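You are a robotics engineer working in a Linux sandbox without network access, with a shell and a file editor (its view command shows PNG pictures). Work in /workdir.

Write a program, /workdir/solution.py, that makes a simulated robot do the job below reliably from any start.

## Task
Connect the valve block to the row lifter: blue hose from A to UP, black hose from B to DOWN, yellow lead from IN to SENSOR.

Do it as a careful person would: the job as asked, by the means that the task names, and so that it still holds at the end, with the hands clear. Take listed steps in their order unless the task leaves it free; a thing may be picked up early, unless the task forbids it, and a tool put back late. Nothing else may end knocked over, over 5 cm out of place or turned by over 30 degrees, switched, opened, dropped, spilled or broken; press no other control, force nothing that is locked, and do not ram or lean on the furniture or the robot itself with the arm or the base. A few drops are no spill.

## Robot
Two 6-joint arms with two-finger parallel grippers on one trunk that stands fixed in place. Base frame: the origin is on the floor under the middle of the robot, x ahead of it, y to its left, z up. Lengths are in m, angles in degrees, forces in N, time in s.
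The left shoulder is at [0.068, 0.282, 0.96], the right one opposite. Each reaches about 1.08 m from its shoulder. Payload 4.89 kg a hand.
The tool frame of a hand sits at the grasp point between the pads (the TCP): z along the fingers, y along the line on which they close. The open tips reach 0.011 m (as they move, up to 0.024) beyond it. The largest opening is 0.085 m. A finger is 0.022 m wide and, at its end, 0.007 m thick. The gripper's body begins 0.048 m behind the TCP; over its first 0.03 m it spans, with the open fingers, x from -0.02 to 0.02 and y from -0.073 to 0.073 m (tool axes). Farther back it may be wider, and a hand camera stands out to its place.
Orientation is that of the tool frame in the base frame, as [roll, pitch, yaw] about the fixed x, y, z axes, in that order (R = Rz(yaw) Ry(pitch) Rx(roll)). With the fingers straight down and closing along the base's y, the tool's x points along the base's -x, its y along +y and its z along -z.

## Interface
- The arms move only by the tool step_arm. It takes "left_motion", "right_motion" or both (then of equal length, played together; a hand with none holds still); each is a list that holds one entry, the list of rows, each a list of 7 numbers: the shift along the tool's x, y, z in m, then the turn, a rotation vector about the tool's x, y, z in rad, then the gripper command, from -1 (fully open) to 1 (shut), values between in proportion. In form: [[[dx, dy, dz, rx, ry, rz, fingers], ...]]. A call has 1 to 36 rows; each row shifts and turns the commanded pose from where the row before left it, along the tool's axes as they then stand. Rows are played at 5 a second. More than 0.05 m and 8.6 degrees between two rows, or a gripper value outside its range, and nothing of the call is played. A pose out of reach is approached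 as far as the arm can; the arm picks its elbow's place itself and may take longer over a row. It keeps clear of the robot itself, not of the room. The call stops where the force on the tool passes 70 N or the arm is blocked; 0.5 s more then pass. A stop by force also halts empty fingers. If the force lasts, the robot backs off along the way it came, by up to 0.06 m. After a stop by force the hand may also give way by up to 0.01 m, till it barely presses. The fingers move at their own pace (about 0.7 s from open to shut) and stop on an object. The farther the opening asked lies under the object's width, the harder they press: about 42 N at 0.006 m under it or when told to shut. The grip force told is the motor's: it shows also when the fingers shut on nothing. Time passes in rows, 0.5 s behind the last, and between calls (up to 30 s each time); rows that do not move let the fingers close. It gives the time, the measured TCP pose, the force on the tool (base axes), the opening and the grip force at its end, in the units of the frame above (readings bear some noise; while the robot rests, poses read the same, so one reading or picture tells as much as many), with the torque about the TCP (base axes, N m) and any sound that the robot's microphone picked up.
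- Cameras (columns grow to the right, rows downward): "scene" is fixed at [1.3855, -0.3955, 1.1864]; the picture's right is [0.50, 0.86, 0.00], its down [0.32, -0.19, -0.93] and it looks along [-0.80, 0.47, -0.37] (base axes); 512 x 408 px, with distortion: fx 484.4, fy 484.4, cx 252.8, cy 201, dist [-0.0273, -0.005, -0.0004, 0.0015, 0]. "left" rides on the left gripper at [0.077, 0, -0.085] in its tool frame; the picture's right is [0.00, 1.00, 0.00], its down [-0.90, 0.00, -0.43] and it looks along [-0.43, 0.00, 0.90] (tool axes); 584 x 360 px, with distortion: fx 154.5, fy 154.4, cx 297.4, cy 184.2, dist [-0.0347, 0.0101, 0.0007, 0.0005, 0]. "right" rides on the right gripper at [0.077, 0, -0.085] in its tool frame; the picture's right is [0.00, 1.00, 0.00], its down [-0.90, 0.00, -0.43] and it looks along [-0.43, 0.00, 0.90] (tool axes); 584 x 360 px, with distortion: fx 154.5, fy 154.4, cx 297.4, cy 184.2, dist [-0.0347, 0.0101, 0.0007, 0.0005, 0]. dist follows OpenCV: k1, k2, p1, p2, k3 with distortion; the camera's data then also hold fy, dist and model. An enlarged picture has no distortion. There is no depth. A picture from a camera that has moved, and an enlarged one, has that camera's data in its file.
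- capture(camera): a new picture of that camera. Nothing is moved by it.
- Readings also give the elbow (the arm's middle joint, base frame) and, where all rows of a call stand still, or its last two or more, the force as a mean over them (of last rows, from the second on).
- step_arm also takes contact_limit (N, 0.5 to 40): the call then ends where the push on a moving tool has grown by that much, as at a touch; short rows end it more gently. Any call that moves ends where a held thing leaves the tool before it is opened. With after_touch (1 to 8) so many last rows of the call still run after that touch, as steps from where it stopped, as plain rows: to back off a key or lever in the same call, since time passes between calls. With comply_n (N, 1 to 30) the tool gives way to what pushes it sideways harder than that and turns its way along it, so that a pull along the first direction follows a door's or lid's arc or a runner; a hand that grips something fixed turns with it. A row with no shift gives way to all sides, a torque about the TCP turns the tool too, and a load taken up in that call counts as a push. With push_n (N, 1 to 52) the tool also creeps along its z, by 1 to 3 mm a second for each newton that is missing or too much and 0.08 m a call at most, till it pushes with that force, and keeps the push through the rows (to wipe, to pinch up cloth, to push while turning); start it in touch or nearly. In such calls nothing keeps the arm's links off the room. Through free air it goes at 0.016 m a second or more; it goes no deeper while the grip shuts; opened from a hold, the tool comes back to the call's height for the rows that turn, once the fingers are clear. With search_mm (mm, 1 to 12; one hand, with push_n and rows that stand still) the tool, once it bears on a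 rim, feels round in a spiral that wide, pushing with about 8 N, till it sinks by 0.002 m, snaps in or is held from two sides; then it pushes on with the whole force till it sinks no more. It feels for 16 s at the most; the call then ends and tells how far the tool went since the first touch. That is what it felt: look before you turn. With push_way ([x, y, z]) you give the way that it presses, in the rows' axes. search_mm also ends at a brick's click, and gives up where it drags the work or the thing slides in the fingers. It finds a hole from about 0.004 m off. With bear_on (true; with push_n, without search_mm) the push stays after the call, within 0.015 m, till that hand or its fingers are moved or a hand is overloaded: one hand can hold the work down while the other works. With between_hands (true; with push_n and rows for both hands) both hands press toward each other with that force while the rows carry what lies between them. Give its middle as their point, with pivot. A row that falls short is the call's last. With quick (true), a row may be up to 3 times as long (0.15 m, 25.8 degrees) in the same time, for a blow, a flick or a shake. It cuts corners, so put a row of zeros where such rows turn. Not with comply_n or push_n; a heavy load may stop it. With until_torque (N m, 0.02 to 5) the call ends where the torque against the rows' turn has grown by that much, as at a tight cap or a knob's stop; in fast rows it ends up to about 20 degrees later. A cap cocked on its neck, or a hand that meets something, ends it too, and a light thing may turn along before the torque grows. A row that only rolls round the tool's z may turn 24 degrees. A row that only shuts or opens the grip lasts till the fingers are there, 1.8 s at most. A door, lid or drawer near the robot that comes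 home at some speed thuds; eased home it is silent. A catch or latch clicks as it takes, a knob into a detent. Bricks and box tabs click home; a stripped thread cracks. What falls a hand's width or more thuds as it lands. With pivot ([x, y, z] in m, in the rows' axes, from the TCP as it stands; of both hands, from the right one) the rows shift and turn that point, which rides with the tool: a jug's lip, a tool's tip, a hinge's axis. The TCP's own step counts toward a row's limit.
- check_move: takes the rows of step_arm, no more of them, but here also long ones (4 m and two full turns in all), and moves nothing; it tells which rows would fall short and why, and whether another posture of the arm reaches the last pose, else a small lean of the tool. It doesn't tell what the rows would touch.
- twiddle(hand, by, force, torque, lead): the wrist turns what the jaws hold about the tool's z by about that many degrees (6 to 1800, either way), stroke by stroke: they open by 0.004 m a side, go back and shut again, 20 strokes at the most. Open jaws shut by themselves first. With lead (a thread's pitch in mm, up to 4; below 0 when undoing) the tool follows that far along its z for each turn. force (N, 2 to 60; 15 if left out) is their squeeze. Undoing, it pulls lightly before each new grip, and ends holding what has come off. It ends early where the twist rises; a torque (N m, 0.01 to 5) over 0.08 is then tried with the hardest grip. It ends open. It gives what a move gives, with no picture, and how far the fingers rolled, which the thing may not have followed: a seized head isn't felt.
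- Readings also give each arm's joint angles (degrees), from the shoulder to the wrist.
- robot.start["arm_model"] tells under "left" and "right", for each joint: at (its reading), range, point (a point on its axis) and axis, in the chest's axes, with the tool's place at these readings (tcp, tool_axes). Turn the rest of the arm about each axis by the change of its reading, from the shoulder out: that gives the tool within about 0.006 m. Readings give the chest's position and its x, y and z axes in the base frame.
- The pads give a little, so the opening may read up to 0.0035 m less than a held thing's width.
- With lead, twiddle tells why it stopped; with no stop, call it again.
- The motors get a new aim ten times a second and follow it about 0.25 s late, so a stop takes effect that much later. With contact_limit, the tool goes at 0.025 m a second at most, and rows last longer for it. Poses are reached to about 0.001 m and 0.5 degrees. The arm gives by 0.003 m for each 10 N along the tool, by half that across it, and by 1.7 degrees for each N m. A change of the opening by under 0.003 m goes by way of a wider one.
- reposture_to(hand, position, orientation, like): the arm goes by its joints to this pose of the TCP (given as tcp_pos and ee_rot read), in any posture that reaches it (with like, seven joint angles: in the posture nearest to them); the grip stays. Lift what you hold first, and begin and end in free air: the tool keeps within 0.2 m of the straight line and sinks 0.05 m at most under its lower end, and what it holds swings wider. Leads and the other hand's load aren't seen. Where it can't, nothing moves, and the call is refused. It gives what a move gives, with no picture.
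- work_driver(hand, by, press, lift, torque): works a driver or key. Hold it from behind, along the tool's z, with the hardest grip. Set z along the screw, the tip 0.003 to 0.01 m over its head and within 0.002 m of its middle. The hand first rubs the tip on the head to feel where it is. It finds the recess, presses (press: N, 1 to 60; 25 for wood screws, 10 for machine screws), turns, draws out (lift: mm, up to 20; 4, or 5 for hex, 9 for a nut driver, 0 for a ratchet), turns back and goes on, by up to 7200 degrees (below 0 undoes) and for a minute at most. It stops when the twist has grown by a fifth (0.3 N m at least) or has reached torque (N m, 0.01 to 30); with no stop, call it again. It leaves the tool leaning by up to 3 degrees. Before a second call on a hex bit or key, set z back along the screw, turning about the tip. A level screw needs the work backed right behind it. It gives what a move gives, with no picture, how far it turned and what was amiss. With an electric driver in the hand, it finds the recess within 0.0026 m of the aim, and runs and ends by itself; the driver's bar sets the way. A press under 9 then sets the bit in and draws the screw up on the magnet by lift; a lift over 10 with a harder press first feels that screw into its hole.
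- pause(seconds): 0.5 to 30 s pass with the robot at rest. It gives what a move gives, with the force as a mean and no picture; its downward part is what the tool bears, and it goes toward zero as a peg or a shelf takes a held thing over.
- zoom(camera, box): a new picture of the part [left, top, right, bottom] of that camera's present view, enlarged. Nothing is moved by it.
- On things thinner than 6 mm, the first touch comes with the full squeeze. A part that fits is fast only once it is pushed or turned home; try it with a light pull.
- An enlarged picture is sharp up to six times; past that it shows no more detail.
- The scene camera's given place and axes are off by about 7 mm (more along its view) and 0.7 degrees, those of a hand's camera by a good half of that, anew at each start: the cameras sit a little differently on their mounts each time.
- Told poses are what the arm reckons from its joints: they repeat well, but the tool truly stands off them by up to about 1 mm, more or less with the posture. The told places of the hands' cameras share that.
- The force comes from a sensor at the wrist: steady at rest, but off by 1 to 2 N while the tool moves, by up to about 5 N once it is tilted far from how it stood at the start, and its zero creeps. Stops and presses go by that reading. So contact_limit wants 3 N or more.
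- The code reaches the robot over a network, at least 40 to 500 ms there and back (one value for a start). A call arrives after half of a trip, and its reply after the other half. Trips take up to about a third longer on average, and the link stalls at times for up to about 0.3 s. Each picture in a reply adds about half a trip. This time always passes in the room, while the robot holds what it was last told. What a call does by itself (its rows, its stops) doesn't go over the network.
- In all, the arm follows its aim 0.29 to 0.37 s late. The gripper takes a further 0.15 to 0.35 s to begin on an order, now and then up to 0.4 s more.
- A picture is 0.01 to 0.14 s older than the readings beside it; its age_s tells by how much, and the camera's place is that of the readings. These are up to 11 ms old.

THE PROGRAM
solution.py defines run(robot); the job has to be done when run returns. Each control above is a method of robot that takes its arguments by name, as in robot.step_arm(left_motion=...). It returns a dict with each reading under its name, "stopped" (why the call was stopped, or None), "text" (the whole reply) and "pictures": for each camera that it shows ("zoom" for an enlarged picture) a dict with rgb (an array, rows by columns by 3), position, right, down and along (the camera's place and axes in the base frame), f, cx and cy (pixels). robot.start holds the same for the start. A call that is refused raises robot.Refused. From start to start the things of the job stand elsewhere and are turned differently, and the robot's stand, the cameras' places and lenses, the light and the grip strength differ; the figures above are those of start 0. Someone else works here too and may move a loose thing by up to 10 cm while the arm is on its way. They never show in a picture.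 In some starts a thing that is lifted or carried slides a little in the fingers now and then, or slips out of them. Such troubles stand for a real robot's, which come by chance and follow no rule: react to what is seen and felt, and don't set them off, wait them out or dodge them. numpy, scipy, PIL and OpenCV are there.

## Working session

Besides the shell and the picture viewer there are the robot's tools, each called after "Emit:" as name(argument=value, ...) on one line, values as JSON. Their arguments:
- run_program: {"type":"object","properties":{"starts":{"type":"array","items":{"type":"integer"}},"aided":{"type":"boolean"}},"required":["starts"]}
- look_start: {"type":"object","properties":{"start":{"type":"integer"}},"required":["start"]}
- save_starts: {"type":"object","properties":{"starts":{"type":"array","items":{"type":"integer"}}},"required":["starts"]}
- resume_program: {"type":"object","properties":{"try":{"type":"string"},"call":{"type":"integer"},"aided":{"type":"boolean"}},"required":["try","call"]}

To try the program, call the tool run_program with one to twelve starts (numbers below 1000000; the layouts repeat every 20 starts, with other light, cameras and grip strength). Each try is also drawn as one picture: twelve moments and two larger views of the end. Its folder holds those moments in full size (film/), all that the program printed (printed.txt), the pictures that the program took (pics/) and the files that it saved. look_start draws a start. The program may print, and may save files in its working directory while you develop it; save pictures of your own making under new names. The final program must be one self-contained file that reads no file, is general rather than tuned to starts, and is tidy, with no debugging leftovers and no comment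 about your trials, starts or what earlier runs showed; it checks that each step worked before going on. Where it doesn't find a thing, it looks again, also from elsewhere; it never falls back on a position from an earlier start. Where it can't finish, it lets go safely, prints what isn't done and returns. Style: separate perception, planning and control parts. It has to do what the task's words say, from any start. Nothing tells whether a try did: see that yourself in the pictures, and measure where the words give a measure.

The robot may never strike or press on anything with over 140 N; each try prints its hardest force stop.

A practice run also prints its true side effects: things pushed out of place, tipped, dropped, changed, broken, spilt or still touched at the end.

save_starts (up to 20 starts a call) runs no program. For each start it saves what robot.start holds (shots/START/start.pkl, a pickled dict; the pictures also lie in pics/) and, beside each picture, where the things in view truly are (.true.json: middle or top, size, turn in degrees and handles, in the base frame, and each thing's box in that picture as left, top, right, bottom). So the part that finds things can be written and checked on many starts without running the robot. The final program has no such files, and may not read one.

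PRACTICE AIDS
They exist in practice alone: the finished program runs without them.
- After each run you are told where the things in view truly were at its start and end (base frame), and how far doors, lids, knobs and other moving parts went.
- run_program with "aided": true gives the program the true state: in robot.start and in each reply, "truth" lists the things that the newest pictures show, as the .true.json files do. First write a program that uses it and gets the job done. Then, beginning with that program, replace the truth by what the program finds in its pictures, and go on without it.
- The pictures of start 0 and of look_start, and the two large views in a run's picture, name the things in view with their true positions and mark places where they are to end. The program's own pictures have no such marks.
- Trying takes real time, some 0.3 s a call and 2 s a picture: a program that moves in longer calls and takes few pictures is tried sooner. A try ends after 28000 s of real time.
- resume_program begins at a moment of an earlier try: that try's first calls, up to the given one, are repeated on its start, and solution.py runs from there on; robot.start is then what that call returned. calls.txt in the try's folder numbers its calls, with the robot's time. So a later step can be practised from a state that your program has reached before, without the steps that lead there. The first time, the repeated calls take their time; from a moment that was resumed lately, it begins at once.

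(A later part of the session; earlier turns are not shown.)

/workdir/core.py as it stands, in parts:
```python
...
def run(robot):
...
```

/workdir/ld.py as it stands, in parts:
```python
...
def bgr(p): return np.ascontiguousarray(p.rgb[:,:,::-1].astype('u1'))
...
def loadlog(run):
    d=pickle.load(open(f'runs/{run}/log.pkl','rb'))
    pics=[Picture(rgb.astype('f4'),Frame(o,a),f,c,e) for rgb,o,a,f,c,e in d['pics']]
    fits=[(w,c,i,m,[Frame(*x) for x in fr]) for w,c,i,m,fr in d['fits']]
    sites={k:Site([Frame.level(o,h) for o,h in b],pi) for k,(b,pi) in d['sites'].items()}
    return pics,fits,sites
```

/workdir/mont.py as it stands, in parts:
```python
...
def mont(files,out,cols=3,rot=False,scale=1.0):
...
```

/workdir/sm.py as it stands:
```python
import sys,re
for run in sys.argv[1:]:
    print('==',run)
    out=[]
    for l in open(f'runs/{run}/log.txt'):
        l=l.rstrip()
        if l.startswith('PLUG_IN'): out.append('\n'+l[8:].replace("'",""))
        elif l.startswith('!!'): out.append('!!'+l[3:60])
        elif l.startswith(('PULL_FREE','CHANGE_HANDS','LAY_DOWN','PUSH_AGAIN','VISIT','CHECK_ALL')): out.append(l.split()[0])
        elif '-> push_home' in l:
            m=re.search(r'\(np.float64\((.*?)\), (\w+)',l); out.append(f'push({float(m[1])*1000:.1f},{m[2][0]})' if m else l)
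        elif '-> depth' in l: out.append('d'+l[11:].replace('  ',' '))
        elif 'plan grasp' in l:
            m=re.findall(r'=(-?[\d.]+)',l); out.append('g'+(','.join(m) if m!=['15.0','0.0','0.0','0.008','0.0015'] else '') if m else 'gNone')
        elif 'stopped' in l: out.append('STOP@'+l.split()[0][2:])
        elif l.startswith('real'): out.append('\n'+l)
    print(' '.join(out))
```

Emit:
run_program(starts=[0,1,2,3,5,7,8,9,10,11,12,13])

```text
start 0: the program ran to its end; ended at 2260 s after 1221 calls; force stops 0; side effects: none; picture: runs/012_start0/film.png
truly, at the start (base frame, m): blue air hose middle [0.767, 0.051, 0.722]; blue hose plug middle [0.533, 0.103, 0.727], turned 53.0 degrees; blue hose plug middle [1.004, 0.078, 0.727], turned -59.0 degrees; black air hose middle [0.712, -0.031, 0.723]; black hose plug middle [0.476, 0.017, 0.727], turned 57.0 degrees; black hose plug middle [0.95, 0.004, 0.727], turned -58.0 degrees; yellow sensor lead middle [0.627, -0.01, 0.722]; yellow lead plug middle [0.403, -0.026, 0.727], turned 57.0 degrees; yellow lead plug middle [0.857, 0.058, 0.727], turned -59.0 degrees; hook-up chart middle [0.651, 0.364, 0.853], turned 12.0 degrees
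truly, at the end (base frame, m): blue air hose middle [0.672, 0.06, 0.734]; blue hose plug middle [0.485, 0.136, 0.758], turned 0.0 degrees; blue hose plug middle [0.855, 0.136, 0.758], turned 0.0 degrees; black air hose middle [0.59, 0.012, 0.735]; black hose plug middle [0.466, 0.018, 0.727], turned 34.0 degrees; black hose plug middle [0.535, 0.135, 0.758], turned 0.0 degrees; yellow sensor lead middle [0.698, 0.027, 0.735]; yellow lead plug middle [0.585, 0.136, 0.758], turned 0.0 degrees; yellow lead plug middle [0.882, 0.127, 0.729], turned -30.0 degrees
Laying the yellow plug for SENSOR aside: the fingers stand 0.0 mm apart, which is not a plug's width
The black plug for DOWN: the black plug is no longer where it was seen
The black plug for DOWN: the black plug is no longer where it was seen
The black plug for DOWN: the black plug is no longer where it was seen
The black plug for DOWN: the black plug is no longer where it was seen
The black plug for DOWN: the black plug is no longer where it was seen
The black plug for DOWN: the fingers stand 0.0 mm apart, which is not a cable's width
The black plug for DOWN: the fingers stand 0.0 mm apart, which is not a cable's width
The black plug for DOWN: no loose black plug was found
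The yellow plug for IN: the fingers stand 0.0 mm apart, which is not a plug's width
The yellow plug for SENSOR: the ports could not be measured and their labels read
The black plug for DOWN: the fingers stand 0.0 mm apart, which is not a cable's width
The black plug for DOWN: the black plug is no longer where it was seen
The black plug for DOWN: the black plug is no longer where it was seen
The black plug for DOWN: the fingers stand 0.0 mm apart, which is not a cable's width
The black plug for DOWN: no loose black plug was found
The black plug for DOWN: no loose black plug was found
The black plug for DOWN: the black plug is no longer where it was seen
The black plug for DOWN: the black plug is no longer where it was seen
The black plug for DOWN: no loose black plug was found
The black plug for DOWN: the fingers stand 0.0 mm apart, which is not a cable's width
The black plug for DOWN: no loose black plug was found
The black plug for DOWN: no loose black plug was found
The black plug for DOWN: no loose black plug was found
The black plug for DOWN: no loose black plug was found
The black plug for DOWN: no loose black plug was found
The yellow plug is no longer home in IN
The black plug is no longer home in B
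The blue plug is no longer home in UP
The blue plug is no longer home in A
Not done: blue to A, blue to UP, black to B, black to DOWN, yellow to IN, yellow to SENSOR

start 1: the program ran to its end; ended at 519 s after 279 calls; force stops 0; side effects: none; picture: runs/012_start1/film.png
truly, at the start (base frame, m): blue air hose middle [0.508, -0.085, 0.722]; blue hose plug middle [0.407, 0.132, 0.727], turned 1.0 degrees; blue hose plug middle [0.675, -0.257, 0.727], turned -111.0 degrees; black air hose middle [0.58, 0.002, 0.722]; black hose plug middle [0.449, 0.202, 0.727], turned 9.0 degrees; black hose plug middle [0.77, -0.143, 0.727], turned -103.0 degrees; yellow sensor lead middle [0.644, -0.087, 0.723]; yellow lead plug middle [0.507, 0.109, 0.728], turned 11.0 degrees; yellow lead plug middle [0.836, -0.229, 0.727], turned -102.0 degrees; hook-up chart middle [0.806, 0.247, 0.853], turned -27.0 degrees
truly, at the end (base frame, m): blue air hose middle [0.62, -0.045, 0.743]; blue hose plug middle [0.545, 0.142, 0.758], turned -45.0 degrees; blue hose plug middle [0.807, -0.12, 0.758], turned -45.0 degrees; black air hose middle [0.601, -0.063, 0.734]; black hose plug middle [0.581, 0.107, 0.758], turned -45.0 degrees; black hose plug middle [0.771, -0.084, 0.758], turned -45.0 degrees; yellow sensor lead middle [0.658, -0.112, 0.737]; yellow lead plug middle [0.616, 0.071, 0.758], turned -45.0 degrees; yellow lead plug middle [0.842, -0.155, 0.758], turned -45.0 degrees
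All six plugs are home.

start 2: the program ran to its end; ended at 808 s after 511 calls; force stops 0; side effects: none; picture: runs/012_start2/film.png
truly, at the start (base frame, m): blue air hose middle [0.771, -0.108, 0.722]; blue hose plug middle [0.629, 0.084, 0.727], turned 12.0 degrees; blue hose plug middle [0.969, -0.243, 0.727], turned -100.0 degrees; black air hose middle [0.619, 0.074, 0.723]; black hose plug middle [0.51, 0.289, 0.727], turned 4.0 degrees; black hose plug middle [0.798, -0.084, 0.727], turned -108.0 degrees; yellow sensor lead middle [0.643, -0.032, 0.723]; yellow lead plug middle [0.489, 0.151, 0.727], turned 16.0 degrees; yellow lead plug middle [0.848, -0.156, 0.728], turned -97.0 degrees; hook-up chart middle [0.875, 0.272, 0.853], turned -48.0 degrees
truly, at the end (base frame, m): blue air hose middle [0.66, -0.009, 0.734]; blue hose plug middle [0.581, 0.177, 0.758], turned -44.0 degrees; black air hose middle [0.628, 0.032, 0.73]; black hose plug middle [0.526, 0.245, 0.727], turned 3.0 degrees; black hose plug middle [0.807, -0.049, 0.758], turned -46.0 degrees; yellow sensor lead middle [0.693, -0.075, 0.736]; yellow lead plug middle [0.651, 0.106, 0.758], turned -46.0 degrees; yellow lead plug middle [0.877, -0.12, 0.758], turned -45.0 degrees
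The blue plug for A: the fingers stand 0.0 mm apart, which is not a plug's width
The blue plug for UP: the fingers stand 0.0 mm apart, which is not a plug's width
The black plug for B: neither the black plug nor its cable can be grasped
The black plug for B: neither the black plug nor its cable can be grasped
The black plug for B: neither the black plug nor its cable can be grasped
The black plug for B: neither the black plug nor its cable can be grasped
The black plug for B: neither the black plug nor its cable can be grasped
The black plug for B: neither the black plug nor its cable can be grasped
The black plug for B: neither the black plug nor its cable can be grasped
The black plug for B: neither the black plug nor its cable can be grasped
The black plug for B: neither the black plug nor its cable can be grasped
The black plug for B: neither the black plug nor its cable can be grasped
The black plug for B: neither the black plug nor its cable can be grasped
The black plug for B: neither the black plug nor its cable can be grasped
The black plug for B: neither the black plug nor its cable can be grasped
The black plug for B: neither the black plug nor its cable can be grasped
The black plug for B: neither the black plug nor its cable can be grasped
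The black plug for B: neither the black plug nor its cable can be grasped
The black plug for B: neither the black plug nor its cable can be grasped
The black plug for B: neither the black plug nor its cable can be grasped
The black plug for B: neither the black plug nor its cable can be grasped
The black plug for B: neither the black plug nor its cable can be grasped
The black plug for B: neither the black plug nor its cable can be grasped
The black plug for B: neither the black plug nor its cable can be grasped
The black plug for B: neither the black plug nor its cable can be grasped
The black plug for B: neither the black plug nor its cable can be grasped
Not done: black to B

start 3: the program ran to its end; ended at 550 s after 304 calls; force stops 0; side effects: none; picture: runs/012_start3/film.png
truly, at the start (base frame, m): blue air hose middle [0.743, -0.069, 0.722]; blue hose plug middle [0.588, 0.113, 0.727], turned 16.0 degrees; blue hose plug middle [0.95, -0.19, 0.727], turned -96.0 degrees; black air hose middle [0.594, 0.032, 0.723]; black hose plug middle [0.444, 0.22, 0.727], turned 17.0 degrees; black hose plug middle [0.796, -0.095, 0.727], turned -98.0 degrees; yellow sensor lead middle [0.637, -0.016, 0.724]; yellow lead plug middle [0.513, 0.182, 0.727], turned 2.0 degrees; yellow lead plug middle [0.827, -0.166, 0.727], turned -109.0 degrees; hook-up chart middle [0.891, 0.253, 0.853], turned -29.0 degrees
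truly, at the end (base frame, m): blue air hose middle [0.655, -0.009, 0.734]; blue hose plug middle [0.581, 0.177, 0.758], turned -45.0 degrees; blue hose plug middle [0.842, -0.084, 0.758], turned -46.0 degrees; black air hose middle [0.632, -0.033, 0.736]; black hose plug middle [0.616, 0.142, 0.758], turned -45.0 degrees; black hose plug middle [0.807, -0.049, 0.758], turned -45.0 degrees; yellow sensor lead middle [0.692, -0.071, 0.736]; yellow lead plug middle [0.651, 0.107, 0.758], turned -45.0 degrees; yellow lead plug middle [0.877, -0.12, 0.758], turned -45.0 degrees
The yellow plug for IN: the fingers stand 18.9 mm apart, which is not a plug's width
All six plugs are home.

start 5: the program ran to its end; ended at 572 s after 293 calls; force stops 0; side effects: none; picture: runs/012_start5/film.png
truly, at the start (base frame, m): blue air hose middle [0.47, -0.161, 0.722]; blue hose plug middle [0.347, 0.044, 0.727], turned 6.0 degrees; blue hose plug middle [0.653, -0.315, 0.727], turned -106.0 degrees; black air hose middle [0.565, -0.136, 0.722]; black hose plug middle [0.427, 0.059, 0.727], turned 11.0 degrees; black hose plug middle [0.759, -0.276, 0.727], turned -101.0 degrees; yellow sensor lead middle [0.543, -0.048, 0.722]; yellow lead plug middle [0.409, 0.15, 0.727], turned 7.0 degrees; yellow lead plug middle [0.721, -0.204, 0.727], turned -105.0 degrees; hook-up chart middle [0.843, 0.21, 0.853], turned -44.0 degrees
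truly, at the end (base frame, m): blue air hose middle [0.585, -0.078, 0.743]; blue hose plug middle [0.51, 0.107, 0.758], turned -45.0 degrees; blue hose plug middle [0.771, -0.155, 0.758], turned -45.0 degrees; black air hose middle [0.561, -0.104, 0.736]; black hose plug middle [0.545, 0.071, 0.758], turned -45.0 degrees; black hose plug middle [0.736, -0.12, 0.758], turned -45.0 degrees; yellow sensor lead middle [0.629, -0.151, 0.734]; yellow lead plug middle [0.58, 0.036, 0.758], turned -45.0 degrees; yellow lead plug middle [0.807, -0.19, 0.758], turned -45.0 degrees
The blue plug for A: the fingers stand 0.0 mm apart, which is not a plug's width
The blue plug for UP: the fingers stand 0.0 mm apart, which is not a plug's width
The black plug for DOWN: the fingers stand 0.0 mm apart, which is not a plug's width
All six plugs are home.

start 7: the program ran to its end; ended at 473 s after 265 calls; force stops 0; side effects: none; picture: runs/012_start7/film.png
truly, at the start (base frame, m): blue air hose middle [0.549, -0.089, 0.722]; blue hose plug middle [0.43, 0.119, 0.727], turned 5.0 degrees; blue hose plug middle [0.729, -0.246, 0.727], turned -107.0 degrees; black air hose middle [0.628, -0.07, 0.723]; black hose plug middle [0.512, 0.127, 0.728], turned -6.0 degrees; black hose plug middle [0.828, -0.203, 0.727], turned -104.0 degrees; yellow sensor lead middle [0.581, 0.012, 0.722]; yellow lead plug middle [0.44, 0.203, 0.727], turned 10.0 degrees; yellow lead plug middle [0.777, -0.129, 0.727], turned -104.0 degrees
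truly, at the end (base frame, m): blue air hose middle [0.653, -0.01, 0.741]; blue hose plug middle [0.581, 0.177, 0.758], turned -45.0 degrees; blue hose plug middle [0.842, -0.084, 0.758], turned -45.0 degrees; black air hose middle [0.632, -0.032, 0.735]; black hose plug middle [0.616, 0.142, 0.758], turned -45.0 degrees; black hose plug middle [0.807, -0.049, 0.758], turned -45.0 degrees; yellow sensor lead middle [0.691, -0.075, 0.737]; yellow lead plug middle [0.651, 0.107, 0.758], turned -45.0 degrees; yellow lead plug middle [0.877, -0.12, 0.758], turned -45.0 degrees
All six plugs are home.

start 8: the program ran to its end; ended at 455 s after 259 calls; force stops 0; side effects: none; picture: runs/012_start8/film.png
truly, at the start (base frame, m): blue air hose middle [0.592, 0.042, 0.725]; blue hose plug middle [0.456, 0.242, 0.727], turned 10.0 degrees; blue hose plug middle [0.787, -0.095, 0.727], turned -102.0 degrees; black air hose middle [0.612, -0.074, 0.722]; black hose plug middle [0.486, 0.13, 0.727], turned 7.0 degrees; black hose plug middle [0.797, -0.225, 0.727], turned -105.0 degrees; yellow sensor lead middle [0.676, -0.035, 0.722]; yellow lead plug middle [0.546, 0.166, 0.727], turned 8.0 degrees; yellow lead plug middle [0.864, -0.183, 0.727], turned -104.0 degrees; hook-up chart middle [0.914, 0.161, 0.853], turned -59.0 degrees
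truly, at the end (base frame, m): blue air hose middle [0.656, -0.012, 0.737]; blue hose plug middle [0.581, 0.177, 0.758], turned -45.0 degrees; blue hose plug middle [0.842, -0.084, 0.758], turned -45.0 degrees; black air hose middle [0.632, -0.033, 0.736]; black hose plug middle [0.616, 0.142, 0.758], turned -45.0 degrees; black hose plug middle [0.807, -0.049, 0.758], turned -45.0 degrees; yellow sensor lead middle [0.705, -0.072, 0.736]; yellow lead plug middle [0.651, 0.107, 0.758], turned -45.0 degrees; yellow lead plug middle [0.878, -0.12, 0.758], turned -45.0 degrees
All six plugs are home.

start 9: the program ran to its end; ended at 1449 s after 724 calls; force stops 0; side effects: none; picture: runs/012_start9/film.png
truly, at the start (base frame, m): blue air hose middle [0.568, -0.032, 0.723]; blue hose plug middle [0.412, 0.149, 0.727], turned 16.0 degrees; blue hose plug middle [0.775, -0.153, 0.728], turned -96.0 degrees; black air hose middle [0.728, -0.111, 0.726]; black hose plug middle [0.571, 0.074, 0.727], turned 18.0 degrees; black hose plug middle [0.938, -0.222, 0.727], turned -95.0 degrees; yellow sensor lead middle [0.645, -0.059, 0.722]; yellow lead plug middle [0.502, 0.133, 0.727], turned 12.0 degrees; yellow lead plug middle [0.842, -0.194, 0.727], turned -100.0 degrees; hook-up chart middle [0.806, 0.264, 0.853], turned -32.0 degrees
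truly, at the end (base frame, m): blue air hose middle [0.616, -0.046, 0.738]; blue hose plug middle [0.545, 0.142, 0.758], turned -45.0 degrees; blue hose plug middle [0.807, -0.12, 0.758], turned -45.0 degrees; black air hose middle [0.621, -0.08, 0.737]; black hose plug middle [0.581, 0.106, 0.758], turned -45.0 degrees; black hose plug middle [0.771, -0.084, 0.758], turned -47.0 degrees; yellow sensor lead middle [0.587, -0.042, 0.736]; yellow lead plug middle [0.666, 0.057, 0.735], turned -61.0 degrees; yellow lead plug middle [0.616, 0.071, 0.758], turned -45.0 degrees
The blue plug for UP: the fingers stand 2.5 mm apart, which is not a plug's width
The yellow plug for SENSOR: no loose yellow plug was found
The yellow plug for SENSOR: no loose yellow plug was found
The yellow plug for SENSOR: no loose yellow plug was found
The yellow plug for SENSOR: no loose yellow plug was found
The yellow plug for SENSOR: no loose yellow plug was found
The yellow plug for SENSOR: no loose yellow plug was found
The yellow plug for SENSOR: no loose yellow plug was found
The yellow plug for SENSOR: no loose yellow plug was found
The yellow plug for SENSOR: no loose yellow plug was found
The yellow plug for SENSOR: no loose yellow plug was found
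The yellow plug for SENSOR: no loose yellow plug was found
The yellow plug for SENSOR: no loose yellow plug was found
The yellow plug for SENSOR: no loose yellow plug was found
The yellow plug for SENSOR: no loose yellow plug was found
The yellow plug for SENSOR: no loose yellow plug was found
The yellow plug for SENSOR: no loose yellow plug was found
The yellow plug for SENSOR: no loose yellow plug was found
The yellow plug for SENSOR: no loose yellow plug was found
The yellow plug for SENSOR: no loose yellow plug was found
The yellow plug for SENSOR: no loose yellow plug was found
The yellow plug for SENSOR: no loose yellow plug was found
The yellow plug for SENSOR: no loose yellow plug was found
The yellow plug for SENSOR: no loose yellow plug was found
The yellow plug for SENSOR: no loose yellow plug was found
Not done: yellow to SENSOR

start 10: the program ran to its end; ended at 655 s after 371 calls; force stops 0; side effects: none; picture: runs/012_start10/film.png
truly, at the start (base frame, m): blue air hose middle [0.58, -0.124, 0.722]; blue hose plug middle [0.458, 0.082, 0.727], turned 6.0 degrees; blue hose plug middle [0.763, -0.278, 0.727], turned -106.0 degrees; black air hose middle [0.573, 0.047, 0.722]; black hose plug middle [0.491, 0.272, 0.727], turned -4.0 degrees; black hose plug middle [0.727, -0.136, 0.727], turned -115.0 degrees; yellow sensor lead middle [0.68, -0.047, 0.722]; yellow lead plug middle [0.548, 0.155, 0.727], turned 11.0 degrees; yellow lead plug middle [0.866, -0.195, 0.727], turned -103.0 degrees; hook-up chart middle [0.824, 0.233, 0.853], turned -53.0 degrees
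truly, at the end (base frame, m): blue air hose middle [0.656, -0.01, 0.741]; blue hose plug middle [0.581, 0.177, 0.758], turned -45.0 degrees; blue hose plug middle [0.842, -0.084, 0.758], turned -45.0 degrees; black air hose middle [0.625, -0.017, 0.736]; black hose plug middle [0.616, 0.142, 0.758], turned -45.0 degrees; black hose plug middle [0.807, -0.049, 0.757], turned -45.0 degrees; yellow sensor lead middle [0.695, -0.076, 0.734]; yellow lead plug middle [0.651, 0.107, 0.758], turned -45.0 degrees; yellow lead plug middle [0.877, -0.12, 0.758], turned -45.0 degrees
The black plug for DOWN: the black plug is no longer where it was seen
The black plug for DOWN: the black plug is no longer where it was seen
The black plug for DOWN: the black plug is no longer where it was seen
The black plug for DOWN: the black plug is no longer where it was seen
The black plug for DOWN: the black plug is no longer where it was seen
The black plug for DOWN: the black plug is no longer where it was seen
The black plug for DOWN: the black plug is no longer where it was seen
The black plug for DOWN: the black plug is no longer where it was seen
The black plug for DOWN: the fingers stand 0.0 mm apart, which is not a plug's width
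All six plugs are home.

start 11: the program ran to its end; ended at 485 s after 267 calls; force stops 0; side effects: none; picture: runs/012_start11/film.png
truly, at the start (base frame, m): blue air hose middle [0.568, -0.077, 0.722]; blue hose plug middle [0.472, 0.142, 0.727], turned 3.0 degrees; blue hose plug middle [0.714, -0.257, 0.727], turned -109.0 degrees; black air hose middle [0.533, -0.088, 0.723]; black hose plug middle [0.365, 0.084, 0.727], turned 27.0 degrees; black hose plug middle [0.743, -0.151, 0.727], turned -63.0 degrees; yellow sensor lead middle [0.62, -0.085, 0.723]; yellow lead plug middle [0.437, 0.056, 0.727], turned 22.0 degrees; yellow lead plug middle [0.823, -0.207, 0.727], turned -104.0 degrees; hook-up chart middle [0.927, 0.198, 0.853], turned -47.0 degrees
truly, at the end (base frame, m): blue air hose middle [0.655, -0.08, 0.735]; blue hose plug middle [0.581, 0.107, 0.758], turned -45.0 degrees; blue hose plug middle [0.842, -0.155, 0.758], turned -45.0 degrees; black air hose middle [0.631, -0.103, 0.736]; black hose plug middle [0.616, 0.071, 0.758], turned -45.0 degrees; black hose plug middle [0.807, -0.12, 0.758], turned -45.0 degrees; yellow sensor lead middle [0.707, -0.143, 0.736]; yellow lead plug middle [0.651, 0.036, 0.758], turned -45.0 degrees; yellow lead plug middle [0.877, -0.19, 0.758], turned -45.0 degrees
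All six plugs are home.

start 12: the program ran to its end; ended at 591 s after 297 calls; force stops 0; side effects: none; picture: runs/012_start12/film.png
truly, at the start (base frame, m): blue air hose middle [0.686, -0.104, 0.723]; blue hose plug middle [0.588, 0.115, 0.727], turned 1.0 degrees; blue hose plug middle [0.847, -0.271, 0.727], turned -103.0 degrees; black air hose middle [0.637, -0.077, 0.722]; black hose plug middle [0.496, 0.123, 0.727], turned 26.0 degrees; black hose plug middle [0.817, -0.206, 0.727], turned -84.0 degrees; yellow sensor lead middle [0.568, -0.035, 0.724]; yellow lead plug middle [0.389, 0.128, 0.727], turned 29.0 degrees; yellow lead plug middle [0.787, -0.12, 0.728], turned -82.0 degrees; hook-up chart middle [0.872, 0.231, 0.853], turned -35.0 degrees
truly, at the end (base frame, m): blue air hose middle [0.658, -0.007, 0.734]; blue hose plug middle [0.581, 0.177, 0.758], turned -45.0 degrees; blue hose plug middle [0.842, -0.084, 0.758], turned -45.0 degrees; black air hose middle [0.632, -0.033, 0.735]; black hose plug middle [0.616, 0.142, 0.758], turned -45.0 degrees; black hose plug middle [0.807, -0.049, 0.758], turned -45.0 degrees; yellow sensor lead middle [0.693, -0.078, 0.741]; yellow lead plug middle [0.651, 0.107, 0.758], turned -45.0 degrees; yellow lead plug middle [0.878, -0.12, 0.758], turned -45.0 degrees
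All six plugs are home.

start 13: the program ran to its end; ended at 543 s after 277 calls; force stops 0; side effects: none; picture: runs/012_start13/film.png
truly, at the start (base frame, m): blue air hose middle [0.5, -0.056, 0.722]; blue hose plug middle [0.369, 0.144, 0.727], turned 9.0 degrees; blue hose plug middle [0.69, -0.201, 0.727], turned -103.0 degrees; black air hose middle [0.585, -0.046, 0.722]; black hose plug middle [0.45, 0.151, 0.727], turned 10.0 degrees; black hose plug middle [0.778, -0.188, 0.727], turned -102.0 degrees; yellow sensor lead middle [0.691, -0.071, 0.722]; yellow lead plug middle [0.549, 0.122, 0.727], turned 12.0 degrees; yellow lead plug middle [0.888, -0.206, 0.727], turned -100.0 degrees; hook-up chart middle [0.9, 0.263, 0.853], turned -50.0 degrees
truly, at the end (base frame, m): blue air hose middle [0.654, -0.01, 0.742]; blue hose plug middle [0.581, 0.177, 0.758], turned -45.0 degrees; blue hose plug middle [0.842, -0.084, 0.758], turned -45.0 degrees; black air hose middle [0.632, -0.032, 0.736]; black hose plug middle [0.616, 0.142, 0.758], turned -45.0 degrees; black hose plug middle [0.807, -0.049, 0.758], turned -45.0 degrees; yellow sensor lead middle [0.696, -0.078, 0.734]; yellow lead plug middle [0.651, 0.107, 0.758], turned -45.0 degrees; yellow lead plug middle [0.877, -0.12, 0.758], turned -45.0 degrees
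All six plugs are home.
```

```bash
cd /workdir; python3 sm.py 012_start{1,3,5,7,8,10,11,12,13} | cut -c1-220 | sed 's/!!plug_in[^!]*//; s/the fingers stand/gap/g; s/, which is not a plug//g' | awk '!/^\[[a-z]*, [A-Z]*\] g push\([0-9.]*,T\) d\[[^]]*\] $/'
```

```text
== 012_start1
g15.0,0.0,0.0,0.008,0.0045 LAY_DOWN g15.0,12.0,0.0,0.008,0.0015 LAY_DOWN 
[black, B] g8.0,24.0,0.0,0.008,0.0015 push(1.4,T) d[ 0.7 -0.1 -0.3] 
[black, DOWN] g15.0,-12.0,0.0,0.008,0.0015 push(1.9,T) d[ 0.9 -0. -0.5] 
[yellow, SENSOR] g push(1.9,T) d[ 0.5 0.2 -0.5] CHECK_ALL VISIT_PORT d[ 0.5 -0.1 -0.5] VISIT_PORT d[ 0.9 0. -0.8] VISIT_PORT d[ 0.6 -0. -0.3] VISIT_PORT d[ 1.2 -0.1 -1. ] VISIT_PORT d[ 0.6 0.1 -0.2] VISIT_PORT d[ 0.7 0.1
real 764 from 13:26:42 cpu 42
== 012_start3
g LAY_DOWN STOP@86.0 g8.0,12.0,0.0,0.008,0.0045 LAY_DOWN 
[blue, A] g15.0,-24.0,0.0,0.008,0.0015 push(-0.3,T) d[ 1. -0. -0.6] 
[blue, UP] g22.0,24.0,0.0,0.004,0.0015 push(-8.8,F) STOP@242.0 push(2.3,F) d[-2.2 0.2 -0.4] 
[blue, UP] VISIT_PORT d[-1.7 0.3 -0.8] PUSH_AGAIN push(1.4,T) d[ 1.  0.2 -0.5] 
[yellow, IN] g22.0,24.0,0.0,0.004,0.0015 !!pick_up gap 18.9 mm apart, which is not a p 
[yellow, IN] g15.0,24.0,0.0,0.004,0.0015 push(0.6,T) d[ 0.5 0.2 -0.1] 
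[yellow, SENSOR] g push(0.2,T) d[ 0.5 0.1 -0.7] CHECK_ALL VISIT_PORT d[ 0.7 0.2 -0.5] VISIT_PORT d[ 0.4 0. -0.3] VISIT_PORT d[ 1.1 0.1 -0.6] VISIT_PORT d[ 0.8 0.1 -0.4] VISIT_PORT d[ 0.9 0.1 -0.6] VISIT_PORT d[ 1.1 0.1 -
real 840 from 13:26:12 cpu 47
== 012_start5
g22.0,0.0,0.0,0.008,0.0015 LAY_DOWN 
[blue, A] g STOP@144.1 !!carry gap 0.0 mm apart 
[blue, UP] g STOP@218.9 !!carry gap 0.0 mm apart 
[black, DOWN] g8.0,0.0,0.0,0.008,0.0045 STOP@359.2 !!carry gap 0.0 mm apart 
[black, DOWN] g8.0,0.0,0.0,0.008,0.0045 push(0.5,T) d[ 0.7 -0.3 0.1] 
[yellow, SENSOR] g push(0.8,T) d[ 0.5 -0.1 -0.1] CHECK_ALL VISIT_PORT d[ 0.6 -0.3 -0.1] VISIT_PORT d[ 0.9 0.1 -0.6] VISIT_PORT d[ 0.7 0. -0.2] VISIT_PORT d[ 1.1 0.1 -0.6] VISIT_PORT d[ 0.4 -0.  0.2] VISIT_PORT d[ 1.2 0.1
real 823 from 13:26:10 cpu 45
== 012_start7
g LAY_DOWN STOP@87.0 
[yellow, SENSOR] g push(1.4,T) d[ 0.4 0.2 -0.3] CHECK_ALL VISIT_PORT d[ 0.6 -0. -0.4] VISIT_PORT d[ 0.5 0.4 -0.3] VISIT_PORT d[ 1.1 0.2 -0.8] VISIT_PORT d[ 0.9 0.1 -0.3] VISIT_PORT d[ 0.8 0. -0.5] VISIT_PORT d[ 0.5 0. -0
real 716 from 13:26:42 cpu 39
== 012_start8
g22.0,-12.0,0.0,0.008,0.0015 LAY_DOWN STOP@77.5 
[black, DOWN] g8.0,0.0,0.0,0.008,0.0045 push(0.1,T) d[ 0.6 0. -0.2] 
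[yellow, IN] g15.0,12.0,0.0,0.008,0.0015 push(0.4,T) d[ 0.3 -0.2 -0.2] 
[yellow, SENSOR] g push(0.4,T) d[ 0.4 -0.1 -0.4] CHECK_ALL VISIT_PORT d[ 0.2 0.1 -0.2] VISIT_PORT d[ 0.3 -0.1 -0.5] VISIT_PORT d[ 0.8 -0. -0.4] VISIT_PORT d[ 0.8 0.1 -0.6] VISIT_PORT d[ 0.5 0.1 -0.5] VISIT_PORT d[ 0.7 0.
real 695 from 13:25:43 cpu 39
== 012_start10
g15.0,-12.0,0.0,0.008,0.0015 LAY_DOWN 
[black, B] g8.0,24.0,0.0,0.008,0.0015 push(0.2,T) d[ 1.1 0. -0.9] 
[black, DOWN] g !!pick_up the black plug is no longer where it was seen 
[black, DOWN] g8.0,0.0,0.0,0.008,0.0015 !!pick_up the black plug is no longer where it was seen 
[black, DOWN] g !!pick_up the black plug is no longer where it was seen 
[black, DOWN] g !!pick_up the black plug is no longer where it was seen 
[black, DOWN] g8.0,0.0,0.0,0.008,0.0015 !!pick_up the black plug is no longer where it was seen 
[black, DOWN] g8.0,0.0,0.0,0.008,0.0015 !!pick_up the black plug is no longer where it was seen 
[black, DOWN] g !!pick_up the black plug is no longer where it was seen 
[black, DOWN] g !!pick_up the black plug is no longer where it was seen 
[yellow, IN] g22.0,0.0,0.0,0.004,0.0015 push(1.9,T) d[ 0.8 0.1 -0.7] 
[yellow, SENSOR] g push(0.8,T) d[ 0.7 0.2 -0.4] CHECK_ALL VISIT_PORT d[ 0.9 0.2 -0.3] VISIT_PORT d[ 1.  0.2 -0.4] VISIT_PORT d[ 1.3 0.2 -0.9] VISIT_PORT d[ 0.4 0.2 -0.6] VISIT_PORT d[ 0.7 0.1 -0.6] 
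[black, DOWN] g8.0,0.0,0.0,0.008,0.0045 STOP@554.5 !!carry gap 0.0 mm apart 
[black, DOWN] g8.0,0.0,0.0,0.008,0.0045 push(3.8,T) d[ 0.1 0.4 -0.7] CHECK_ALL VISIT_PORT d[ 0.9 0.3 -0.5] VISIT_PORT d[ 0.7 0.2 -0.3] VISIT_PORT d[ 0.1 0.4 -0.7] VISIT_PORT d[ 1.4 0.1 -0.9] VISIT_PORT d[ 0.7 0.1 -0.4] V
real 950 from 13:25:44 cpu 57
== 012_start11
g LAY_DOWN g8.0,0.0,0.0,0.008,0.0045 LAY_DOWN 
[yellow, IN] g15.0,0.0,0.005,0.008,0.0015 push(1.7,T) d[ 0.9 -0.2 -0.5] 
[yellow, SENSOR] g15.0,0.0,0.005,0.008,0.0015 push(1.3,T) d[ 0.5 0.1 -0.6] CHECK_ALL VISIT_PORT d[ 0.5 0.1 -0.3] VISIT_PORT d[ 0.6 0.1 -0.5] VISIT_PORT d[ 1.  0.1 -0.7] VISIT_PORT d[ 1.5 0.2 -0.9] VISIT_PORT d[ 0.8 -0.1 
real 758 from 13:26:41 cpu 42
== 012_start12
g LAY_DOWN g LAY_DOWN 
[blue, UP] gNone gNone PULL_FREE STOP@239.2 
[yellow, SENSOR] g push(1.5,T) d[ 0.8 0. -0.5] CHECK_ALL VISIT_PORT d[ 0.7 -0.2 -0.8] VISIT_PORT d[ 0.8 -0. -0.4] VISIT_PORT d[ 1.3 -0.3 -0.3] VISIT_PORT d[ 1.3 0.1 -0.5] VISIT_PORT d[ 1.1 -0.1 -0.5] VISIT_PORT d[ 1.1 0.
real 852 from 13:26:13 cpu 45
== 012_start13
g LAY_DOWN 
[black, DOWN] g push(-0.1,T) d[ 0.1 0.3 -0.3] 
[yellow, SENSOR] g push(0.6,T) d[ 0.7 0.1 -0.7] CHECK_ALL VISIT_PORT d[ 0.8 0. -0.2] VISIT_PORT d[ 0.8 0.3 -0.6] VISIT_PORT d[ 0.1 0.3 -0.2] VISIT_PORT d[ 0.8 0.1 -0.6] VISIT_PORT d[ 0.5 0.3 -0.4] VISIT_PORT d[ 0.3 0.2 -
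real 786 from 13:25:43 cpu 40
```

```bash
cd /workdir && grep -A16 -m1 "PLUG_IN \['black', 'DOWN" runs/012_start10/log.txt | cut -c1-150; cat mont.py t2.py | head -60
```

```text
PLUG_IN ['black', 'DOWN']
LOCATE ['black']
  t=269.8 r n=4 [] [-20.6, 159.6, 135.1] h=0.8 t=7.8 F=[-0.1, -0.8, 0.3] gap=0.0281 miss=0.6  
  t=272.9 r n=12 [] [-14.4, -200.0, 257.1] h=0.1 t=-0.1 F=[0.1, -0.4, 0.2] gap=0.0853 miss=1.6  
  t=274.2 r n=3 [] [-12.5, -201.0, 255.7] h=0.1 t=-0.1 F=[-0.4, -0.4, 0.7] gap=0.0853 miss=1.3  
   find black pic 32 ['B(-134,-109,7.5 h-85)']
  t=276.6 r n=7 [] [-57.4, -95.1, 141.2] h=0.1 t=0.0 F=[0.1, -0.1, 1.0] gap=0.0853 miss=1.7  
  t=277.9 r n=3 [] [-59.2, -96.5, 140.2] h=0.1 t=0.0 F=[-0.1, -0.9, 0.7] gap=0.0853 miss=0.9  
   find black pic 33 ['B(-134,-106,7.5 h-85)']
   fit inspect black pic33 m=0.64 B(-135,-108,5.9 h-85) | vs guess [2.1, -0.2, -1.6] [0.1, -0.4, -0.4]
   plan grasp Grasp(tilt=15.0, twist=0.0, set_back=0.0, play=0.008, tips=0.0015) 0.2s
PICK_UP ['black']
  t=282.9 r n=17 [] [-136.6, -87.3, 55.0] h=-85.3 t=14.7 F=[0.6, -0.5, 1.0] gap=0.0331 miss=1.0  
  t=284.2 r n=3 [] [-135.8, -86.8, 56.4] h=-85.3 t=15.0 F=[0.1, -0.4, 1.6] gap=0.0331 miss=0.7  
   fit pick_up black pic34 m=0.63 B(-134,-109,7.1 h-85) | vs guess [1.1, 0.2, 1.3] [-0.3, 0.6, 0.0]
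!! pick_up the black plug is no longer where it was seen
!! plug_in the black plug is no longer where it was seen
import sys,cv2,numpy as np
def mont(files,out,cols=3,rot=False,scale=1.0):
    ims=[cv2.imread(f) if isinstance(f,str) else f for f in files]
    ims=[cv2.resize(i,None,fx=scale,fy=scale,interpolation=cv2.INTER_AREA if scale<1 else cv2.INTER_CUBIC) if scale!=1 else i for i in ims]
    H=max(i.shape[0] for i in ims);W=max(i.shape[1] for i in ims)
    rows=-(-len(ims)//cols)
    M=np.zeros((rows*H,cols*W,3),np.uint8)
    for k,i in enumerate(ims):
        if rot: i=i[::-1,::-1]
        M[k//cols*H:k//cols*H+i.shape[0],k%cols*W:k%cols*W+i.shape[1]]=i
    cv2.imwrite(out,M)
if __name__=='__main__':
    mont(sys.argv[3:],sys.argv[1],int(sys.argv[2]))
from ld import *
import json
def runname(s): return f'{"008" if s<10 else "009"}_start{s}'
def ortho(pics,site,step=0.0014,h=0.004):
    xs=np.arange(0.2,-0.3,-step); ys=np.arange(0.48,-0.48,-step)
    P=site.bench.to_world(np.stack(np.broadcast_arrays(xs[:,None],ys[None,:],h),-1))
    best=np.full(P.shape[:2],9.0); out=np.zeros(P.shape,'f4')
    for p in pics:
        d=np.linalg.norm(P[...,:2]-p.camera.origin[:2],axis=-1)+9*~p.covers(P)
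        m=d<best; out[m]=p.sample(P,p.rgb)[m]; best[m]=d[m]
    return np.ascontiguousarray(out[...,::-1].astype('u1'))
def px(site,P,step=0.0014):
    l=site.bench.to_local(P); return (int((0.48-l[1])/step),int((0.2-l[0])/step))
if __name__=='__main__':
  ims=[]
  for s in range(20):
    pics,_,sites=loadlog(runname(s)); site=sites['right']
    im=ortho(pics[:3],site)
    T={}
    for c in ['scene','left','right']:
        for t in json.load(open(f'shots/{s}/pics/000_{c}.true.json'))['things']: T[t['name']+str(t['centre'])]=t
    line=f'{s:2d} bench {np.round(site.bench.origin,3)} {site.bench.heading:.0f} '
    for t in T.values():
        l=site.bench.to_local(t['centre'])
        if 'chart' in t['name']:
            F=Frame.level(t['centre'],t['yaw']); sx,sy,_=t['size']
            cs=[F.to_world([a*sx/2,b*sy/2,0]) for a,b in((-1,-1),(1,-1),(1,1),(-1,1))]
            cv2.polylines(im,[np.array([px(site,c) for c in cs])],True,(0,0,255),1)
            line+=f'chart {np.round(l[:2],3)} {t["yaw"]+90-site.bench.heading:.0f} '
        if 'cartridge' in t['name']: line+=f'cart {np.round(l[:2],2)} '
    for t in T.values():
        l=site.bench.to_local(t['centre'])
        if 'plug' in t['name']: line+=f'{t["name"][:3]}({l[0]*1000:.0f},{l[1]*1000:.0f}) '
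    for n,p in site.ports.items():
        cv2.circle(im,px(site,p.origin),3,(0,255,0),-1)
    cv2.putText(im,str(s),(10,30),0,1,(0,0,255),2)
    print(line); ims.append(im)
  mont(ims[:10],'v/a.png',2); mont(ims[10:],'v/b.png',2)
```

```bash
cd /workdir && for s in 0 2 9; do python3 sm.py 012_start$s | cut -c1-200 | sed 's/!!plug_in[^!]*//; s/the fingers stand/gap/g; s/, which is not a plug//g' | uniq | head -22; done
```

```text
== 012_start0
g LAY_DOWN g8.0,0.0,0.0,0.008,0.0045 LAY_DOWN STOP@126.1 !!carry gap 0.0 mm apart !!lay_down gap 0.0 mm apart, which is not a p g15.0,0.0,0.0,0.004,0.0
[blue, A] g15.0,-12.0,0.0,0.008,0.0015 push(1.7,T) d[ 1.2 0.1 -0.6] 
[blue, UP] g22.0,0.0,0.0,0.008,0.0015 push(1.3,T) d[ 0.8 -0.4 -0.3] 
[black, B] g22.0,0.0,0.0,0.008,0.0015 push(3.7,T) d[0.2 0.1 0.2] 
[black, DOWN] g !!pick_up the black plug is no longer where it was seen 
[black, DOWN] g8.0,0.0,0.0,0.008,0.0045 !!pick_up the black plug is no longer where it was seen 
[black, DOWN] g !!pick_up the black plug is no longer where it was seen 
[black, DOWN] g8.0,0.0,0.0,0.008,0.0045 !!pick_up the black plug is no longer where it was seen 
[black, DOWN] g15.0,-12.0,0.005,0.008,0.0015 !!pick_up the black plug is no longer where it was seen 
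[black, DOWN] gNone gNone PULL_FREE STOP@707.8 !!pull_free gap 0.0 mm apart, which is not a  
[black, DOWN] gNone gNone PULL_FREE STOP@773.8 !!pull_free gap 0.0 mm apart, which is not a  
[black, DOWN] !!locate no loose black plug was found 
[yellow, IN] g15.0,0.0,0.0,0.004,0.0015 STOP@856.5 !!carry gap 0.0 mm apart 
[yellow, IN] g30.0,0.0,0.0,0.004,0.0015 push(1.3,T) d[ 0.9 -0.  0. ] 
[yellow, SENSOR] CHANGE_HANDS !!change_hands the ports could not be measured and their la 
[yellow, SENSOR] CHANGE_HANDS 
[yellow, SENSOR] CHANGE_HANDS CHECK_ALL VISIT_PORT d[ 1.  0.1 -0.5] VISIT_PORT d[ 0.1 -0.2 -0.4] VISIT_PORT d[ 0.9 -0. -0.2] VISIT_PORT d[ 1.1 -0. -0.4] 
[black, DOWN] gNone gNone PULL_FREE STOP@1186.0 !!pull_free gap 0.0 mm apart, which is not a  
[black, DOWN] g !!pick_up the black plug is no longer where it was seen 
[black, DOWN] g8.0,0.0,0.0,0.008,0.0045 !!pick_up the black plug is no longer where it was seen 
[black, DOWN] gNone gNone PULL_FREE STOP@1355.9 !!pull_free gap 0.0 mm apart, which is not a  
== 012_start2
g LAY_DOWN STOP@83.4 g15.0,24.0,0.0,0.008,0.0015 LAY_DOWN 
[blue, A] g15.0,-24.0,0.0,0.008,0.0045 STOP@151.5 !!carry gap 0.0 mm apart 
[blue, A] g15.0,-12.0,0.005,0.004,0.0015 push(0.8,T) d[ 0.7 0.2 -0.8] 
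[blue, UP] g15.0,24.0,0.0,0.008,0.0015 STOP@219.8 !!carry gap 0.0 mm apart 
[blue, UP] g15.0,24.0,0.0,0.008,0.0015 push(0.7,T) d[ 0.7 0. -0.5] 
[black, B] gNone gNone PULL_FREE !!pull_free neither the black plug nor its cable can be gra 
[black, DOWN] g15.0,0.0,0.005,0.008,0.0015 push(-11.4,F) STOP@389.1 push(0.5,T) d[ 0.2 0.2 -0.4] 
[yellow, IN] g push(2.8,T) d[ 1.  0.1 -0.6] 
[yellow, SENSOR] gNone gNone PULL_FREE STOP@464.5 STOP@469.0 
[yellow, SENSOR] gNone gNone PULL_FREE STOP@492.1 
[yellow, SENSOR] g push(2.1,T) d[ 0.8 0.1 -0.3] CHECK_ALL VISIT_PORT d[ 1.  0.2 -0.4] VISIT_PORT d[ 0.5 0.1 -0.6] VISIT_PORT d[ 0.5 0.4 -0.6] VISIT_PORT d[-0.2 0.5 -0.4] VISIT_PORT d[ 0.5 0.3 -0.8] 
[black, B] gNone gNone PULL_FREE !!pull_free neither the black plug nor its cable can be gra 
real 1200 from 13:25:43 cpu 112
== 012_start9
g15.0,-24.0,0.0,0.008,0.0015 LAY_DOWN 
[blue, A] g push(1.6,T) d[ 1.2 0. -0.7] 
[blue, UP] g15.0,0.0,0.0,0.008,0.0045 !!pick_up gap 2.5 mm apart, which is not a pl 
[blue, UP] gNone gNone PULL_FREE STOP@246.5 
[blue, UP] g8.0,0.0,0.0,0.008,0.0045 push(1.1,T) d[ 0.6 0. -0.3] 
[black, B] g22.0,-12.0,0.0,0.004,0.0015 push(1.7,T) d[ 1.4 0.2 -0.8] 
[black, DOWN] g15.0,24.0,0.0,0.008,0.0015 push(2.0,T) d[ 0.8 0.3 -0.6] 
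[yellow, IN] gNone gNone PULL_FREE STOP@511.1 
[yellow, IN] g push(1.2,T) d[ 0.7 0.2 -0.9] 
[yellow, SENSOR] !!locate no loose yellow plug was found 
real 1562 from 13:26:14 cpu 68
```

```bash
cd /workdir && grep -A12 -m1 "PLUG_IN \['black', 'B" runs/012_start2/log.txt | cut -c1-150 | grep -v '  t='; grep -A30 -m1 "PLUG_IN \['yellow', 'SENSOR" runs/012_start9/log.txt | cut -c1-150 | grep -v '  t=';  grep -A300 -m1 "PLUG_IN \['black', 'B" runs/012_start0/log.txt | cut -c1-150 | grep 'find\|inspect\|pick_up b\|PLUG_IN\|trace\|plan pull' | head -30
```

```text
PLUG_IN ['black', 'B']
LOCATE ['black']
   find black pic 35 ['B(22,334,7.5 h45)', 'B(-32,-122,7.5 h-35)']
   find black pic 36 ['B(23,336,7.5 h45)']
   fit inspect black pic36 m=0.61 B(20,334,6.0 h51) | vs guess [-3.1, 1.1, -1.5] [0.2, -0.1, 5.4]
   plan grasp None 0.2s
   plan grasp None 0.2s
PULL_FREE ['black']
PLUG_IN ['yellow', 'SENSOR']
LOCATE ['yellow']
   find yellow pic 62 []
   find yellow pic 63 []
   find yellow pic 64 []
   find yellow pic 65 []
   find yellow pic 66 []
   find yellow pic 67 []
!! locate no loose yellow plug was found
!! plug_in no loose yellow plug was found
FREE_HAND []
PLUG_IN ['yellow', 'SENSOR']
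LOCATE ['yellow']
   find yellow pic 68 []
   find yellow pic 69 []
   find yellow pic 70 []
PLUG_IN ['black', 'B']
   find black pic 38 []
   find black pic 39 ['B(-139,-264,7.5 h-60)']
   find black pic 40 ['B(-126,227,7.5 h60)', 'B(-133,-261,7.5 h-50)']
   find black pic 41 []
   find black pic 42 []
   find black pic 43 ['B(-127,229,7.5 h60)', 'B(-150,-232,7.5 h100)']
   find black pic 44 []
   find black pic 45 ['B(-123,232,7.5 h60)']
   find black pic 46 []
   find black pic 47 ['B(-138,-266,7.5 h-60)']
   fit inspect black pic47 m=0.56 B(-138,-264,7.7 h-58) | vs guess [-2.1, 1.1, 0.2] [0.2, 0.0, 1.7]
   fit pick_up black pic48 m=0.63 B(-137,-265,7.3 h-58) | vs guess [1.0, 0.1, -0.4] [-0.3, 0.5, 0.1]
PLUG_IN ['black', 'DOWN']
   find black pic 51 []
   find black pic 52 []
   find black pic 53 ['B(-118,233,7.5 h40)', 'B(-79,98,7.5 h-110)']
   find black pic 54 []
   find black pic 55 []
   find black pic 56 ['B(-34,-163,7.5 h140)', 'B(-37,-160,7.5 h140)']
   find black pic 57 []
   find black pic 58 []
   find black pic 59 ['B(-119,233,7.5 h40)', 'B(-261,177,7.5 h-100)', 'B(-250,117,7.5 h-80)', 'B(-78,100,7.5 h-110)']
   find black pic 60 []
   find black pic 61 ['B(-264,222,7.5 h-100)']
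   fit inspect black pic61 m=0.42 B(-259,224,9.9 h-90) | vs guess [-3.4, 4.1, 2.4] [-17.4, 3.4, 10.0]
   fit pick_up black pic62 m=0.22 B(-257,227,9.8 h-89) | vs guess [-3.2, 2.3, 0.4] [-7.1, 0.1, 0.9]
PLUG_IN ['black', 'DOWN']
   find black pic 63 []
   find black pic 64 []
```

```bash
cd /workdir && cat > t6.py <<'EOF'
from t2 import *
ims=[]
def add(run,ids):
    pics,fits,sites=loadlog(run)
    for i in ids:
        im=bgr(pics[i])[::-1,::-1].copy(); cv2.putText(im,f'{run[4:]} {i}',(5,20),0,.6,(0,0,255),2); ims.append(im)
import sys
for a in sys.argv[2:]:
    r,i=a.split(':'); add(r.replace('s','_start'),[int(x) for x in i.split(',')])
mont(ims,'v/a.png',int(sys.argv[1]),scale=0.8 if len(ims)>4 else 1)
EOF
python3 t6.py 3 012s10:34 012s2:35,36 012s9:63,64 012s0:38,40,41,54
```

```text
(no output)
```

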